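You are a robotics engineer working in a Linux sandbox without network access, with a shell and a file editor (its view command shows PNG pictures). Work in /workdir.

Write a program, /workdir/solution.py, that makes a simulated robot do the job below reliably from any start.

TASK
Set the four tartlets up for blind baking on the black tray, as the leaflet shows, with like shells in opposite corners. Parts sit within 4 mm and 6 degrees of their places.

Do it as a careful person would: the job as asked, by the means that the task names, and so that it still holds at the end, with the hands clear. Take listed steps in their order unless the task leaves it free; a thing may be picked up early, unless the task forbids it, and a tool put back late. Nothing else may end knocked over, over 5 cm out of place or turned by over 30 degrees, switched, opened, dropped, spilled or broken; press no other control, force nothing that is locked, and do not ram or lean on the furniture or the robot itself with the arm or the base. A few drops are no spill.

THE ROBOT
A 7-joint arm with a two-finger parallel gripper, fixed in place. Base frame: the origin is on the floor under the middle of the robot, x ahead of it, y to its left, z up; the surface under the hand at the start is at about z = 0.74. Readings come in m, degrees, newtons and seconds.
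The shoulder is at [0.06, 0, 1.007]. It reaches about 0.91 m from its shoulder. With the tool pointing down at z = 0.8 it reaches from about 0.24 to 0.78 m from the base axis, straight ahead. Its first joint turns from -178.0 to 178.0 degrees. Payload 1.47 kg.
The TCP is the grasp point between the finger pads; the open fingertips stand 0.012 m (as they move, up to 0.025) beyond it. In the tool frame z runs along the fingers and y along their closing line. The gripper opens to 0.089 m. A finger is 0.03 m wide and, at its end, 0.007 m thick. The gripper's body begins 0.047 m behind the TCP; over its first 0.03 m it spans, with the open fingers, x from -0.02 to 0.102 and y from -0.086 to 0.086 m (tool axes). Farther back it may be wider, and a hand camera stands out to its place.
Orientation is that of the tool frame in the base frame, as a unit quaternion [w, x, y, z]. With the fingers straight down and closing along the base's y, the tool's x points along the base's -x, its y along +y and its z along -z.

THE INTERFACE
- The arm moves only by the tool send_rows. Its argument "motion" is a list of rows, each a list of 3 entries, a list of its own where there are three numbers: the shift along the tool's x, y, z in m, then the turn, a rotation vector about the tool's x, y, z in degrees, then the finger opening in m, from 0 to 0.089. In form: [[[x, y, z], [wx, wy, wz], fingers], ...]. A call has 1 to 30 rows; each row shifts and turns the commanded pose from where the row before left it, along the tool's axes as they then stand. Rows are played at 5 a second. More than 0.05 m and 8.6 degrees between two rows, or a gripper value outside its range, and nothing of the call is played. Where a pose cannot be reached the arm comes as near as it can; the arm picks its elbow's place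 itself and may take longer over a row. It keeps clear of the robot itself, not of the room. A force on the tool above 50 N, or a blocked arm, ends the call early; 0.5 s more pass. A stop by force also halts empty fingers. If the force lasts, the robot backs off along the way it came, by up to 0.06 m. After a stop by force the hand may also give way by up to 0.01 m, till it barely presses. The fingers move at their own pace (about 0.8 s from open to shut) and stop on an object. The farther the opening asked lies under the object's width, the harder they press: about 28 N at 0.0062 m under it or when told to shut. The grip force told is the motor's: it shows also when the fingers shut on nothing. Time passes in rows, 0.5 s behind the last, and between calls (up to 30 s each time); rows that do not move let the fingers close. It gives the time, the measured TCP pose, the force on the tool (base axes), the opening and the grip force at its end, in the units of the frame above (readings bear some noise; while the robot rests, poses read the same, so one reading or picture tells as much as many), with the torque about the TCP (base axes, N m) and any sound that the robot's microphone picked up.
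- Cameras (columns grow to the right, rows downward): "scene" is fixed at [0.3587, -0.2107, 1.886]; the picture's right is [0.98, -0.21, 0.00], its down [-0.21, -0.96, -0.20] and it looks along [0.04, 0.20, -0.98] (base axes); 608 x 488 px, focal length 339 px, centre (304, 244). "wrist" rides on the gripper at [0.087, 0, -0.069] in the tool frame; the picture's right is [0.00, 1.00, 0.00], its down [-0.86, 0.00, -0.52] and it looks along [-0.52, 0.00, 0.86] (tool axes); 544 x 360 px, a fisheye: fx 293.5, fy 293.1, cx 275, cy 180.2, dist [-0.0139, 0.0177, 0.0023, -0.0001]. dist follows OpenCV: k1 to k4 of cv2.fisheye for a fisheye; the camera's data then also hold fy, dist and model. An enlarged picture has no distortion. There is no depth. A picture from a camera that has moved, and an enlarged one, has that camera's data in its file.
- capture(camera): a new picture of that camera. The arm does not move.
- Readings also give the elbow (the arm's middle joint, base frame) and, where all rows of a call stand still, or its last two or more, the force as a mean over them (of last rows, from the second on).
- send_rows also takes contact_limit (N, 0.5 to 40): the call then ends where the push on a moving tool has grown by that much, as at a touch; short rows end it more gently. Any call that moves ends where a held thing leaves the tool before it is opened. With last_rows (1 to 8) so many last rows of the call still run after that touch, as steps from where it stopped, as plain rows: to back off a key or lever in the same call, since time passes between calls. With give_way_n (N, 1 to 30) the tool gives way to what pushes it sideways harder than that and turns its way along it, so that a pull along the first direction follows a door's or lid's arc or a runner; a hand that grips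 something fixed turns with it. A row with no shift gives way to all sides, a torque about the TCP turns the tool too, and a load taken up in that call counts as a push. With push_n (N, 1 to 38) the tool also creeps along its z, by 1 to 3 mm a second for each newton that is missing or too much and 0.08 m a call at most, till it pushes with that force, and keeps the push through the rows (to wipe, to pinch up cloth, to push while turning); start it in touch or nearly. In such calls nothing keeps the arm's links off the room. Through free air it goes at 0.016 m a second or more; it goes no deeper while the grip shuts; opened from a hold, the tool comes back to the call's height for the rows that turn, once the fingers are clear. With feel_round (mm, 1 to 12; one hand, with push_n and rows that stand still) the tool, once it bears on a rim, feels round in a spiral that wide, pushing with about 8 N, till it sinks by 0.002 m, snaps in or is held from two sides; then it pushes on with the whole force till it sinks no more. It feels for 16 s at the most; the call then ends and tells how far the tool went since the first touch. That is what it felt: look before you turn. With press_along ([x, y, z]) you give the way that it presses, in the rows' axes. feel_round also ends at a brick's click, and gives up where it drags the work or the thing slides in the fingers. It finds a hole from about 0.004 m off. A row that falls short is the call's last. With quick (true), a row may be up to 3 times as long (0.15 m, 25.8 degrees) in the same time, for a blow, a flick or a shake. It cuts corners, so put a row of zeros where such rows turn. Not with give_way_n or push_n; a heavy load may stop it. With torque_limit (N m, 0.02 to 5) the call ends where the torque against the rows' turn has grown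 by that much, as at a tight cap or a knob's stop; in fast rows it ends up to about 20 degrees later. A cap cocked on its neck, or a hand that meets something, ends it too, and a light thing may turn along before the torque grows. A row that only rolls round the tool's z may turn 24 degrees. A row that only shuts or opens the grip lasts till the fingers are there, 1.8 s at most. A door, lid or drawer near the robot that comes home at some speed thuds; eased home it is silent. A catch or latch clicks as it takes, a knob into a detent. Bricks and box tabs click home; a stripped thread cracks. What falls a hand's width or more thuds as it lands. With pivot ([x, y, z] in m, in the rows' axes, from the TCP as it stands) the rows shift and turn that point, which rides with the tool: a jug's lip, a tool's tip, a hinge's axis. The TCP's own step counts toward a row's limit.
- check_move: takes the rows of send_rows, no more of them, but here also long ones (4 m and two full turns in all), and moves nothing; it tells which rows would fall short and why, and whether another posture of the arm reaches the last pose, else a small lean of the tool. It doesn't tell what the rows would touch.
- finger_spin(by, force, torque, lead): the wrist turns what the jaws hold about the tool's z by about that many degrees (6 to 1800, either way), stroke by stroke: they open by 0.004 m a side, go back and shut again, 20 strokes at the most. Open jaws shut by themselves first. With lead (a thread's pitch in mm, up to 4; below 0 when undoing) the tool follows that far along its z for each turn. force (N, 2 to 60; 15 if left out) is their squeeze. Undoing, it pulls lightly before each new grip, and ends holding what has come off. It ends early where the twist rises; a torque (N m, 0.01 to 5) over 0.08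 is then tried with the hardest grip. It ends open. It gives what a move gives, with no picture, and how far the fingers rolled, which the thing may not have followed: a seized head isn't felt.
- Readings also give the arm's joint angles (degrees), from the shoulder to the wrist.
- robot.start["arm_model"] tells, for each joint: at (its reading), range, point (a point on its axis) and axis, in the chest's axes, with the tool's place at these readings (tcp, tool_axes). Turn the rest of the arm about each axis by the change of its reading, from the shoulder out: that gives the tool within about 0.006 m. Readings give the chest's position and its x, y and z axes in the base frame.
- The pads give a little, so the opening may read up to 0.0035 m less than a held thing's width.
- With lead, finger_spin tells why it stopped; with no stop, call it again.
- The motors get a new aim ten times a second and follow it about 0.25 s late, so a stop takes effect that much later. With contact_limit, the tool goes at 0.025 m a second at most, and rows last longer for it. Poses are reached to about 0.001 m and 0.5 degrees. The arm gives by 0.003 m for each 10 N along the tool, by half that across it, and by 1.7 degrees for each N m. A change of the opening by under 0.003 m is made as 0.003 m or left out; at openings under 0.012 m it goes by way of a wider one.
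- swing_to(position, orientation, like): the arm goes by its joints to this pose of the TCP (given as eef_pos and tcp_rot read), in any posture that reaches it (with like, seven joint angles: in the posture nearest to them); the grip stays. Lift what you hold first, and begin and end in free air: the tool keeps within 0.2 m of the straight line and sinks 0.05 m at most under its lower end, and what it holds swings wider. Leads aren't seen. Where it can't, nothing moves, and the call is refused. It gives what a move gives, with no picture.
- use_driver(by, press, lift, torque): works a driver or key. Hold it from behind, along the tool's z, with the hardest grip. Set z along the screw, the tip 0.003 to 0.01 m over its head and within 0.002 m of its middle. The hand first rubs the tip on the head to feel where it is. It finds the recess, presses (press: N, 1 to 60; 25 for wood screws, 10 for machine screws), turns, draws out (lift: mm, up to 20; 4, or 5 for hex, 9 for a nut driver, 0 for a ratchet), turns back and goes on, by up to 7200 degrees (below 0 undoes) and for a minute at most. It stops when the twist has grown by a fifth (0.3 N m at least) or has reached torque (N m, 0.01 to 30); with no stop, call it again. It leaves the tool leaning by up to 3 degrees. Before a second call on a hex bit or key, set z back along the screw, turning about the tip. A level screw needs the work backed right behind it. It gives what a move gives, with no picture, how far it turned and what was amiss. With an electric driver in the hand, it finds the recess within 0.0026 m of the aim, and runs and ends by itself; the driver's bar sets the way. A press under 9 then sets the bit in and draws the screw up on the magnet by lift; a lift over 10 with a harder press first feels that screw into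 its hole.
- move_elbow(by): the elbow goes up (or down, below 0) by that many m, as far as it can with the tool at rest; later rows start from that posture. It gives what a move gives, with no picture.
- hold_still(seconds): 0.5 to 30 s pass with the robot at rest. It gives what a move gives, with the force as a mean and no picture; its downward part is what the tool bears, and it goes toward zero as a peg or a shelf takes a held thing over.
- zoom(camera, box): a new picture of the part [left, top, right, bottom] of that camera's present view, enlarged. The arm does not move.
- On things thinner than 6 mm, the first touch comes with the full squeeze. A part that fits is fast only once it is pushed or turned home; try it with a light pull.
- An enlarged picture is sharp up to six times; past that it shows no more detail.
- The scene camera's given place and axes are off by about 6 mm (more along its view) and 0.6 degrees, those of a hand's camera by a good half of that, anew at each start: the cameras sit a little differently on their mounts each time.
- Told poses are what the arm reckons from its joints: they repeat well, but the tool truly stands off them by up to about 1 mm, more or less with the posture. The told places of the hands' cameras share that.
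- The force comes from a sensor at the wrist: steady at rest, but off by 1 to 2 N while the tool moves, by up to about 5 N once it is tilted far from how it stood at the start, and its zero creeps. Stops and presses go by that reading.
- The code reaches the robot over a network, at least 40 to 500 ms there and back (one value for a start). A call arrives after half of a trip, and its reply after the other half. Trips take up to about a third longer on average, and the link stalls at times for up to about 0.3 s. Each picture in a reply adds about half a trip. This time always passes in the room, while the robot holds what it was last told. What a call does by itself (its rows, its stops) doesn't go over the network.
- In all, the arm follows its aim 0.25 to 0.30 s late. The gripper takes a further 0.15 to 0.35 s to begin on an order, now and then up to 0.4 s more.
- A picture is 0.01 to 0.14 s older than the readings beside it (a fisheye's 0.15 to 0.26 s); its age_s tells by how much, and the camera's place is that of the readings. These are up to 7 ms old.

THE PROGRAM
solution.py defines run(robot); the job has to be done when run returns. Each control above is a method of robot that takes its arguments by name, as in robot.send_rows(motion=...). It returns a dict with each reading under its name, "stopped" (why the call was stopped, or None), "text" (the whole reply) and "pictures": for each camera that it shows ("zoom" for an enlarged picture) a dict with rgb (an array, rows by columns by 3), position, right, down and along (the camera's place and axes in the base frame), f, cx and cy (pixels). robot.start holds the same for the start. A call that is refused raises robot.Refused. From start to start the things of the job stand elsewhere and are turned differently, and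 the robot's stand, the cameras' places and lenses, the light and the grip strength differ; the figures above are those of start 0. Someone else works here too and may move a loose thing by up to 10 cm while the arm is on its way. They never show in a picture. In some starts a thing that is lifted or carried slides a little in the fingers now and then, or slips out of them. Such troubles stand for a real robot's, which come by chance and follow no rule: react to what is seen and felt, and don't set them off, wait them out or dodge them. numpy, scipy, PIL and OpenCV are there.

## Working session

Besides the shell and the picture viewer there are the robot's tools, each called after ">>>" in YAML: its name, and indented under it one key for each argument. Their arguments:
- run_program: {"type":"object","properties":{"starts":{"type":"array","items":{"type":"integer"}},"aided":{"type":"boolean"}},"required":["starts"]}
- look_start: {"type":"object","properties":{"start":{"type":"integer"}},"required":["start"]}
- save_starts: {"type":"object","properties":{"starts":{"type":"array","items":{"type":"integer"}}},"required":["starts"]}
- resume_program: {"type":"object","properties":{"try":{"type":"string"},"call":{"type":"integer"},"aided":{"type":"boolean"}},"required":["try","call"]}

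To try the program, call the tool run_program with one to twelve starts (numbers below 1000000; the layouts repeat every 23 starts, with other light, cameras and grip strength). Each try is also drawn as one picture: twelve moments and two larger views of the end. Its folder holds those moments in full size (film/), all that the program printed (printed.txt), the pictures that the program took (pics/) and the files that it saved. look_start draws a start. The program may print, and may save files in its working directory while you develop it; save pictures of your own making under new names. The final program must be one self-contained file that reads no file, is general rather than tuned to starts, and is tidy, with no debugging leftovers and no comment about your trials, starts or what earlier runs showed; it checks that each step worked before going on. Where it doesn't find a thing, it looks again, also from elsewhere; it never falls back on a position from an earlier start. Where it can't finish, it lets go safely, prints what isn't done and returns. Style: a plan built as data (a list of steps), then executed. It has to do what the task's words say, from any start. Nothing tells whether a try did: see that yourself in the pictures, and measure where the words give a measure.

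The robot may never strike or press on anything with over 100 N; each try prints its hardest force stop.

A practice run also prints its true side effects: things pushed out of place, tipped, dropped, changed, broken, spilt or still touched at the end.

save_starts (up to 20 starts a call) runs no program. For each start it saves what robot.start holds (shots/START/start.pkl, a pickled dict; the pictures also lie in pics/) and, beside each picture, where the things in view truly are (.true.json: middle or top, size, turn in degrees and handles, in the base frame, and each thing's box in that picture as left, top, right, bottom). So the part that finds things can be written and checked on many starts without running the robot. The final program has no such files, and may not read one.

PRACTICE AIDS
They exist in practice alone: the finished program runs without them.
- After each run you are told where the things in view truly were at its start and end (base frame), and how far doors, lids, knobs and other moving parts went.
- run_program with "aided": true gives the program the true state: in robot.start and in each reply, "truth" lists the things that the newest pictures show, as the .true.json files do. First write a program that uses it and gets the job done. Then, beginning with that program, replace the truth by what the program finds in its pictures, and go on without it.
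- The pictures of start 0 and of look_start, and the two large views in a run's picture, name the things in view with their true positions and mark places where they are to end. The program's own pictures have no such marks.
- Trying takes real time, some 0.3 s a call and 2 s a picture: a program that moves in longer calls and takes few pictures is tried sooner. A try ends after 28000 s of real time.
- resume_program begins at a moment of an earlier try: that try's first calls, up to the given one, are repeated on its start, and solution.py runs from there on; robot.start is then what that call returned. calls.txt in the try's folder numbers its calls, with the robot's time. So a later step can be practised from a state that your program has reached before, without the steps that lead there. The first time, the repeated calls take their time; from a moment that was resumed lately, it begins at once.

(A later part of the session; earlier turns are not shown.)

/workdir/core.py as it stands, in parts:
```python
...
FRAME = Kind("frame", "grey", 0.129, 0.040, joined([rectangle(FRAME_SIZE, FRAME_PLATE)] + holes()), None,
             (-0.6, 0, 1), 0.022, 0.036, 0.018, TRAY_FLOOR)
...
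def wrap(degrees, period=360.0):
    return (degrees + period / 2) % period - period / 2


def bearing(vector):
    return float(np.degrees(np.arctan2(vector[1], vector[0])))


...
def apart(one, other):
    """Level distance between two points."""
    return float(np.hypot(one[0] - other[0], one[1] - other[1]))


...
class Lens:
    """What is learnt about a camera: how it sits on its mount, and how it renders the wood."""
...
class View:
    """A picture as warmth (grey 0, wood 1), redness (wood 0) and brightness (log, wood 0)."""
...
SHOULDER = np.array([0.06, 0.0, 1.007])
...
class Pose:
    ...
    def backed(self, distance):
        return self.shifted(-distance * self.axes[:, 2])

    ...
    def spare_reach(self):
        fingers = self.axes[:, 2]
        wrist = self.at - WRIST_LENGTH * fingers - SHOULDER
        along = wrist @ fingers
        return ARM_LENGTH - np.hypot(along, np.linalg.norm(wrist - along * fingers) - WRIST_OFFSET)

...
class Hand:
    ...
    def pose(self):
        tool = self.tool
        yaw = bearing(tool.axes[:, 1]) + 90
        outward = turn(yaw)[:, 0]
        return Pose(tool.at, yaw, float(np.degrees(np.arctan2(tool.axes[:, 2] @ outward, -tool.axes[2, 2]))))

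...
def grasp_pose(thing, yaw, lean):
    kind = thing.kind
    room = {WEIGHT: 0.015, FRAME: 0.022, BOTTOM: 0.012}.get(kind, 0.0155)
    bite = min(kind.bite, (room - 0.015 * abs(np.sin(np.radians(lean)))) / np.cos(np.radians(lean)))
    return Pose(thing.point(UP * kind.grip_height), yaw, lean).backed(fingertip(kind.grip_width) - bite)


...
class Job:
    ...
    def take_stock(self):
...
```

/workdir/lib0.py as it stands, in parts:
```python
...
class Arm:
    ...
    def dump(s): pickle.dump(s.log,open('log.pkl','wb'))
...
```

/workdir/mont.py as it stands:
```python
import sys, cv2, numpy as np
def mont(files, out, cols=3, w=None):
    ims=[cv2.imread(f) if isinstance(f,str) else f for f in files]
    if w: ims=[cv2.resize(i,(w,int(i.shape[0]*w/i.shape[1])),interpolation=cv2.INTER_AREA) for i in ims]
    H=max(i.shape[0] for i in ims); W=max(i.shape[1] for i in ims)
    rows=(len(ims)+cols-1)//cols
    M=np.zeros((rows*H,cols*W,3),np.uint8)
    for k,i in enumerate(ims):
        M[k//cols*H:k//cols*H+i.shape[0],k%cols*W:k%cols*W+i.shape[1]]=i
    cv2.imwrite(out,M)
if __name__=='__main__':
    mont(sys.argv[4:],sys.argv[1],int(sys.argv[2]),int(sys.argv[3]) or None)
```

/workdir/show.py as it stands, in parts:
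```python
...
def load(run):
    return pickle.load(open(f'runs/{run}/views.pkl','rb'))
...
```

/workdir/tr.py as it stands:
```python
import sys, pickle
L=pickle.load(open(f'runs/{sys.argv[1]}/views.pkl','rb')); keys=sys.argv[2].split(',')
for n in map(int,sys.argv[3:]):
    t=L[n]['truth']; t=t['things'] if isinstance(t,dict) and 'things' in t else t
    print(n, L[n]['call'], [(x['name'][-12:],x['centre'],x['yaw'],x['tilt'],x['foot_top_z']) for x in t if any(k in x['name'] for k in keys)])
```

```bash
cd /workdir && grep -A14 "grasp plain" runs/008_start0/trace.txt | head -16 | cut -c1-140; python tr.py 008_start0 plain 4 10 11 12; grep -A14 "grasp plain" runs/008_start26/trace.txt | head -8 | cut -c1-140;  python tr.py 008_start26 plain 10 11 12 13 14
```

```text
   # grasp plain shell 0.0 0 0.0207
32 move send_rows 19 {} t62.9 p[0.4507, -0.3708, 0.8344] F[-0.2, 0.1, -0.2] o0.0636 g0.1 q[-33, 22, -11, 111, 6, 46, -4]  
33 zoom
   # view 11
   # fit 11 plain shell 2 [ 0.4495 -0.37    0.74  ] yaw 0.0 tilt 0.0 q 0.99
34 move send_rows 5 {} t64.9 p[0.4491, -0.37, 0.7873] F[-0.1, -0.1, -0.3] o0.0636 g0.0 q[-33, 27, -10, 112, 7, 40, -4]  
35 move send_rows 2 {} t66.0 p[0.4497, -0.3693, 0.7757] F[-0.1, 0.0, 0.0] o0.0636 g0.0 q[-33, 28, -10, 112, 7, 39, -5]  
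36 move send_rows 2 {} t67.1 p[0.4491, -0.3702, 0.7754] F[-0.1, 0.0, -0.1] o0.0636 g0.1 q[-33, 28, -10, 112, 7, 39, -5]  
37 fingers send_rows 1 {} t68.8 p[0.4491, -0.3702, 0.7753] F[0.2, 0.3, -0.3] o0.0476 g0.0 q[-33, 28, -10, 112, 7, 39, -5]  
38 move send_rows 6 {} t70.7 p[0.4491, -0.3701, 0.825] F[0.1, 0.2, 0.0] o0.0476 g0.1 q[-33, 23, -11, 111, 6, 45, -4]  
39 zoom
   # view 12
40 move send_rows 8 {} t73.3 p[0.4494, -0.3695, 0.777] F[0.1, -0.1, 0.0] o0.0476 g0.0 q[-33, 28, -10, 112, 7, 39, -5]  
41 fingers send_rows 1 {} t74.6 p[0.4494, -0.3695, 0.7772] F[-0.1, -0.1, 0.1] o0.0596 g0.1 q[-33, 28, -10, 112, 7, 39, -5]  
42 move send_rows 3 {} t75.9 p[0.4498, -0.3701, 0.8359] F[-0.2, -0.2, -0.4] o0.0596 g0.0 q[-32, 22, -11, 111, 6, 47, -4]  
--
4 15 [('artlet shell', [0.594, -0.157, 0.749], -87.0, 0, [0.74, 0.758]), ('artlet shell', [0.45, -0.369, 0.749], 80.0, 0, [0.74, 0.758])]
10 29 [('artlet shell', [0.594, -0.157, 0.749], -87.0, 0, [0.74, 0.758]), ('artlet shell', [0.45, -0.369, 0.749], 80.0, 0, [0.74, 0.758])]
11 33 [('artlet shell', [0.594, -0.157, 0.749], -87.0, 0, [0.74, 0.758]), ('artlet shell', [0.45, -0.369, 0.749], 80.0, 0, [0.74, 0.758])]
12 39 [('artlet shell', [0.594, -0.157, 0.749], -87.0, 0, [0.74, 0.758]), ('artlet shell', [0.417, -0.459, 0.749], 86.0, 0, [0.74, 0.758])]
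   # grasp plain shell 0.0 0 0.0352
44 move send_rows 8 {} t88.1 p[0.4598, -0.0168, 0.834] F[0.3, 0.3, 0.0] o0.0639 g0.1 q[-6, 0, 4, 142, 0, 38, 0]  
45 zoom
   # view 13
   # fit 13 plain shell 2 [ 0.4613 -0.0174  0.74  ] yaw 0.0 tilt 0.0 q 0.99
46 move send_rows 5 {} t90.6 p[0.461, -0.0176, 0.7869] F[0.5, 0.1, 0.0] o0.0639 g0.1 q[-6, 7, 4, 143, 0, 30, 0]  
47 move send_rows 2 {} t91.9 p[0.4612, -0.0175, 0.7759] F[0.2, 0.4, -0.3] o0.0639 g0.1 q[-6, 8, 4, 143, -1, 27, 0]  
48 move send_rows 2 {} t93.2 p[0.4612, -0.0173, 0.775] F[0.4, 0.3, -0.1] o0.0639 g0.1 q[-6, 8, 3, 143, -1, 27, 1]  
10 29 [('artlet shell', [0.461, -0.016, 0.749], -15.0, 0, [0.74, 0.758]), ('artlet shell', [0.703, -0.09, 0.749], 63.0, 0, [0.74, 0.758])]
11 33 [('artlet shell', [0.461, -0.016, 0.749], -15.0, 0, [0.74, 0.758]), ('artlet shell', [0.703, -0.09, 0.749], 63.0, 0, [0.74, 0.758])]
12 40 [('artlet shell', [0.461, -0.016, 0.749], -15.0, 0, [0.74, 0.758]), ('artlet shell', [0.703, -0.09, 0.749], 63.0, 0, [0.74, 0.758])]
13 45 [('artlet shell', [0.461, -0.016, 0.749], -15.0, 0, [0.74, 0.758]), ('artlet shell', [0.703, -0.09, 0.749], 63.0, 0, [0.74, 0.758])]
14 51 [('artlet shell', [0.486, -0.085, 0.749], -12.0, 0, [0.74, 0.758]), ('artlet shell', [0.703, -0.09, 0.749], 63.0, 0, [0.74, 0.758])]
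```

```bash
cd /workdir
cat > far.py <<'EOF'
import pickle, cv2, numpy as np, core as C
print(open('t1.py').read()[:1500])
EOF
python far.py
```

```text
from core import *
import pickle, json, time, sys
from types import SimpleNamespace as NS
from mont import mont
def q2R(q): return Rotation.from_quat([q[1],q[2],q[3],q[0]]).as_matrix()
N={'baking tray':TRAY,'tin frame':FRAME,'fluted tin':TIN,'loose bottom':BOTTOM,'plain tartlet shell':PLAIN,'cocoa tartlet shell':COCOA,'pie weight':WEIGHT}
ims=[]
for s in range(23,35):
    L=[(r['pictures']['wrist'],l) for m,r,l in pickle.load(open(f'runs/006_start{s}/log.pkl','rb')) if m=='w']
    t=time.time(); lens=Lens([p for p,l in L])
    V=[View(p,lens,NS(at=np.array(l['eef_pos']),axes=q2R(l['tcp_rot'])),l['opening']) for p,l in L]
    c=Chart(V,(.3,.2),.85,.0025); c2=Chart(V,(.3,.2),.85,.005)
    T=json.load(open(f'shots/{s-23}/pics/000_scene.true.json'))['things']
    im=(np.dstack([c.mask('blue')+c.mask('grey')*.6,c.mask('wood')*.3+c.mask('cream')+c.mask('grey')*.6,c.mask('gold')+c.mask('brown')*.6+c.mask('grey')*.6]).clip(0,1)*255).astype(np.uint8).copy()
    px=lambda p:(int((p[0]+.55)/.0025),int((p[1]+.65)/.0025))
    o=f'{s} '
    for k in ROUND_KINDS:
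        o+=k.name[:4]+':'
        for f in c.rounds(k,.3):
            d=min(apart(f.at,x['centre']) for x in T if N[x['name']] is k)
            o+=f' {f.score:.2f}'+('' if d<.015 else '?')
            cv2.circle(im,px(f.at),14,(255,255,255),1)
        o+=' '
    for k in (TRAY,FRAME,RAIL,LEAFLET):
        f=c2.best(k,0); o+=f'{k.name[:4]} {f.score:.2f} '
        for x in T:
            if N[x['name']] is k: o+='(%.0f,%.0f) '%(apa
```

```bash
cd /workdir && python show.py 007_start1 4 380 64n 66n 67n 71n 34n 35n 18n 17n
```

```text
(no output)
```

View /tmp/m.png

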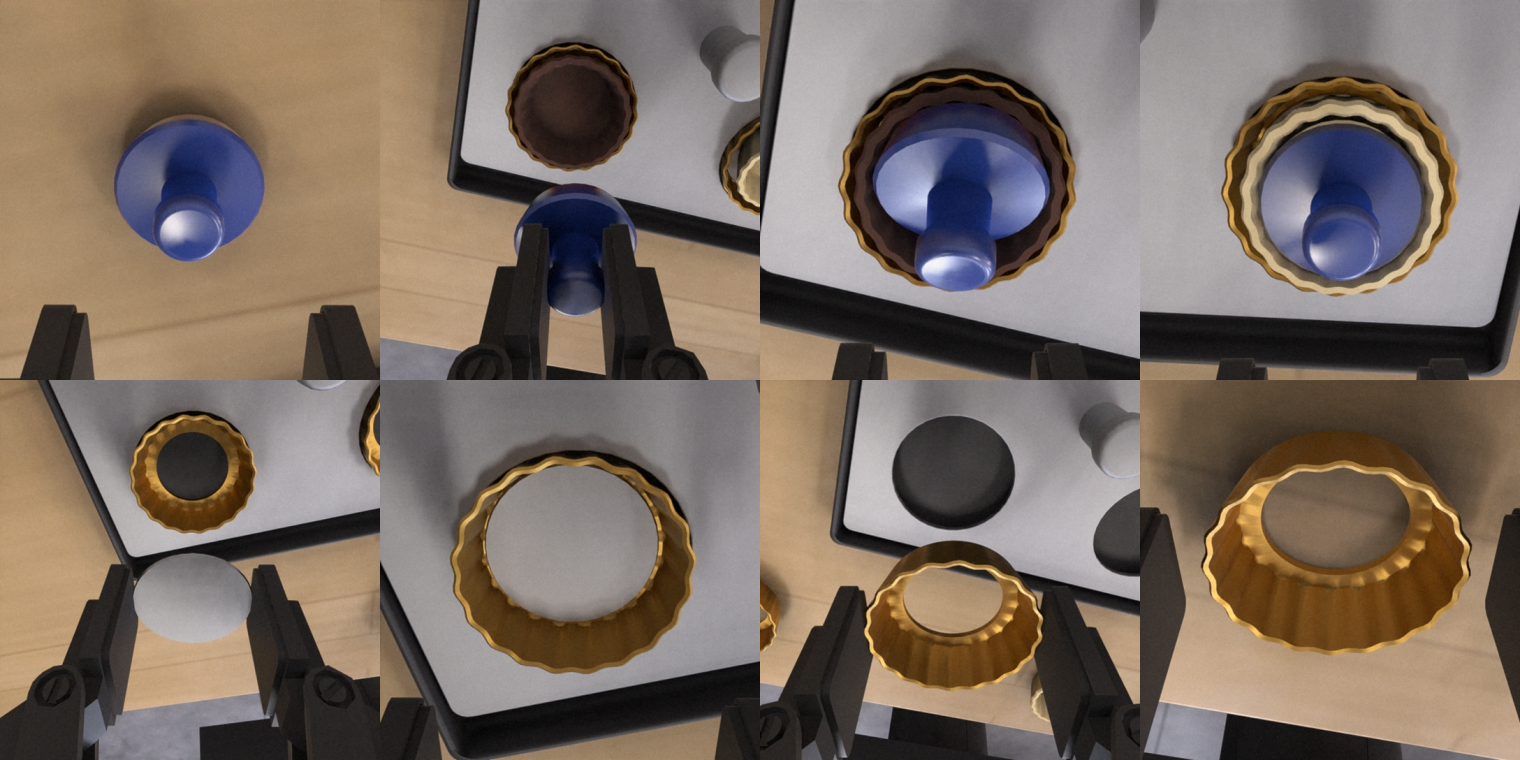

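```bash
cd /workdir && cat > far.py <<'EOF'
from core import *
import pickle, json
from types import SimpleNamespace as NS
def q2R(q): return Rotation.from_quat([q[1],q[2],q[3],q[0]]).as_matrix()
out={}
for s in range(23,35):
    L=[(r['pictures']['wrist'],l) for m,r,l in pickle.load(open(f'runs/006_start{s}/log.pkl','rb')) if m=='w']
    j=Job.__new__(Job); lens=Lens([p for p,l in L])
    j.overview=[View(p,lens,NS(at=np.array(l['eef_pos']),axes=q2R(l['tcp_rot'])),l['opening']) for p,l in L]
    j.take_stock(); j.placed={}
    o=f'L{s-23} tray r{apart(j.tray.at,SHOULDER):.2f} h{bearing(j.tray.at-SHOULDER):.0f} yaw{wrap(j.tray.yaw-bearing(j.tray.at-SHOULDER),180):.0f} leaflet r{apart(j.fixtures[1].at,SHOULDER):.2f} d{apart(j.fixtures[1].at,j.tray.at):.2f} near {min(apart(t.at,SHOULDER) for t in j.loose):.2f}|'
    for t in j.loose:
        h=bearing(t.at-SHOULDER)
        lean=next((l for l in range(0,60,3) if min(p.spare_reach() for p in (grasp_pose(t,h,l),grasp_pose(t,h,l).backed(.06)))>.006),99)
        if lean or t.kind is FRAME: o+=f' {t.kind.name} r{apart(t.at,SHOULDER):.2f} lean{lean};'
    print(o)
    out[s-23]=[(t.kind.name,t.at,t.yaw) for t in j.loose+j.fixtures+[j.tray]]
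pickle.dump(out,open('layouts.pkl','wb'))
EOF
python far.py
```

```text
L0 tray r0.54 h6 yaw88 leaflet r0.75 d0.21 near 0.38| frame r0.72 lean3;
L1 tray r0.52 h9 yaw81 leaflet r0.69 d0.21 near 0.33| frame r0.67 lean0;
L2 tray r0.49 h41 yaw-88 leaflet r0.70 d0.23 near 0.35| frame r0.58 lean0; cocoa shell r0.76 lean12;
L3 tray r0.60 h24 yaw66 leaflet r0.73 d0.15 near 0.33| frame r0.72 lean3; tin r0.74 lean6;
L4 tray r0.49 h-7 yaw86 leaflet r0.68 d0.19 near 0.32| frame r0.61 lean0; plain shell r0.75 lean9; cocoa shell r0.76 lean9;
L5 tray r0.60 h19 yaw88 leaflet r0.78 d0.18 near 0.38| frame r0.72 lean3; tin r0.79 lean18; plain shell r0.73 lean3;
L6 tray r0.65 h51 yaw-84 leaflet r0.81 d0.16 near 0.44| frame r0.70 lean0; tin r0.81 lean24; tin r0.74 lean6; cocoa shell r0.86 lean42; pie weight r0.73 lean3;
L7 tray r0.59 h52 yaw-88 leaflet r0.75 d0.16 near 0.39| frame r0.70 lean0; pie weight r0.75 lean9;
L8 tray r0.50 h45 yaw89 leaflet r0.70 d0.22 near 0.41| frame r0.65 lean0; pie weight r0.80 lean18;
L9 tray r0.55 h48 yaw88 leaflet r0.75 d0.20 near 0.40| frame r0.67 lean0; pie weight r0.79 lean18; pie weight r0.73 lean6; pie weight r0.74 lean6;
L10 tray r0.59 h63 yaw-20 leaflet r0.72 d0.17 near 0.38| frame r0.65 lean0; tin r0.74 lean6;
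L11 tray r0.59 h55 yaw72 leaflet r0.77 d0.19 near 0.40| frame r0.69 lean0; pie weight r0.77 lean12; pie weight r0.78 lean15;
```

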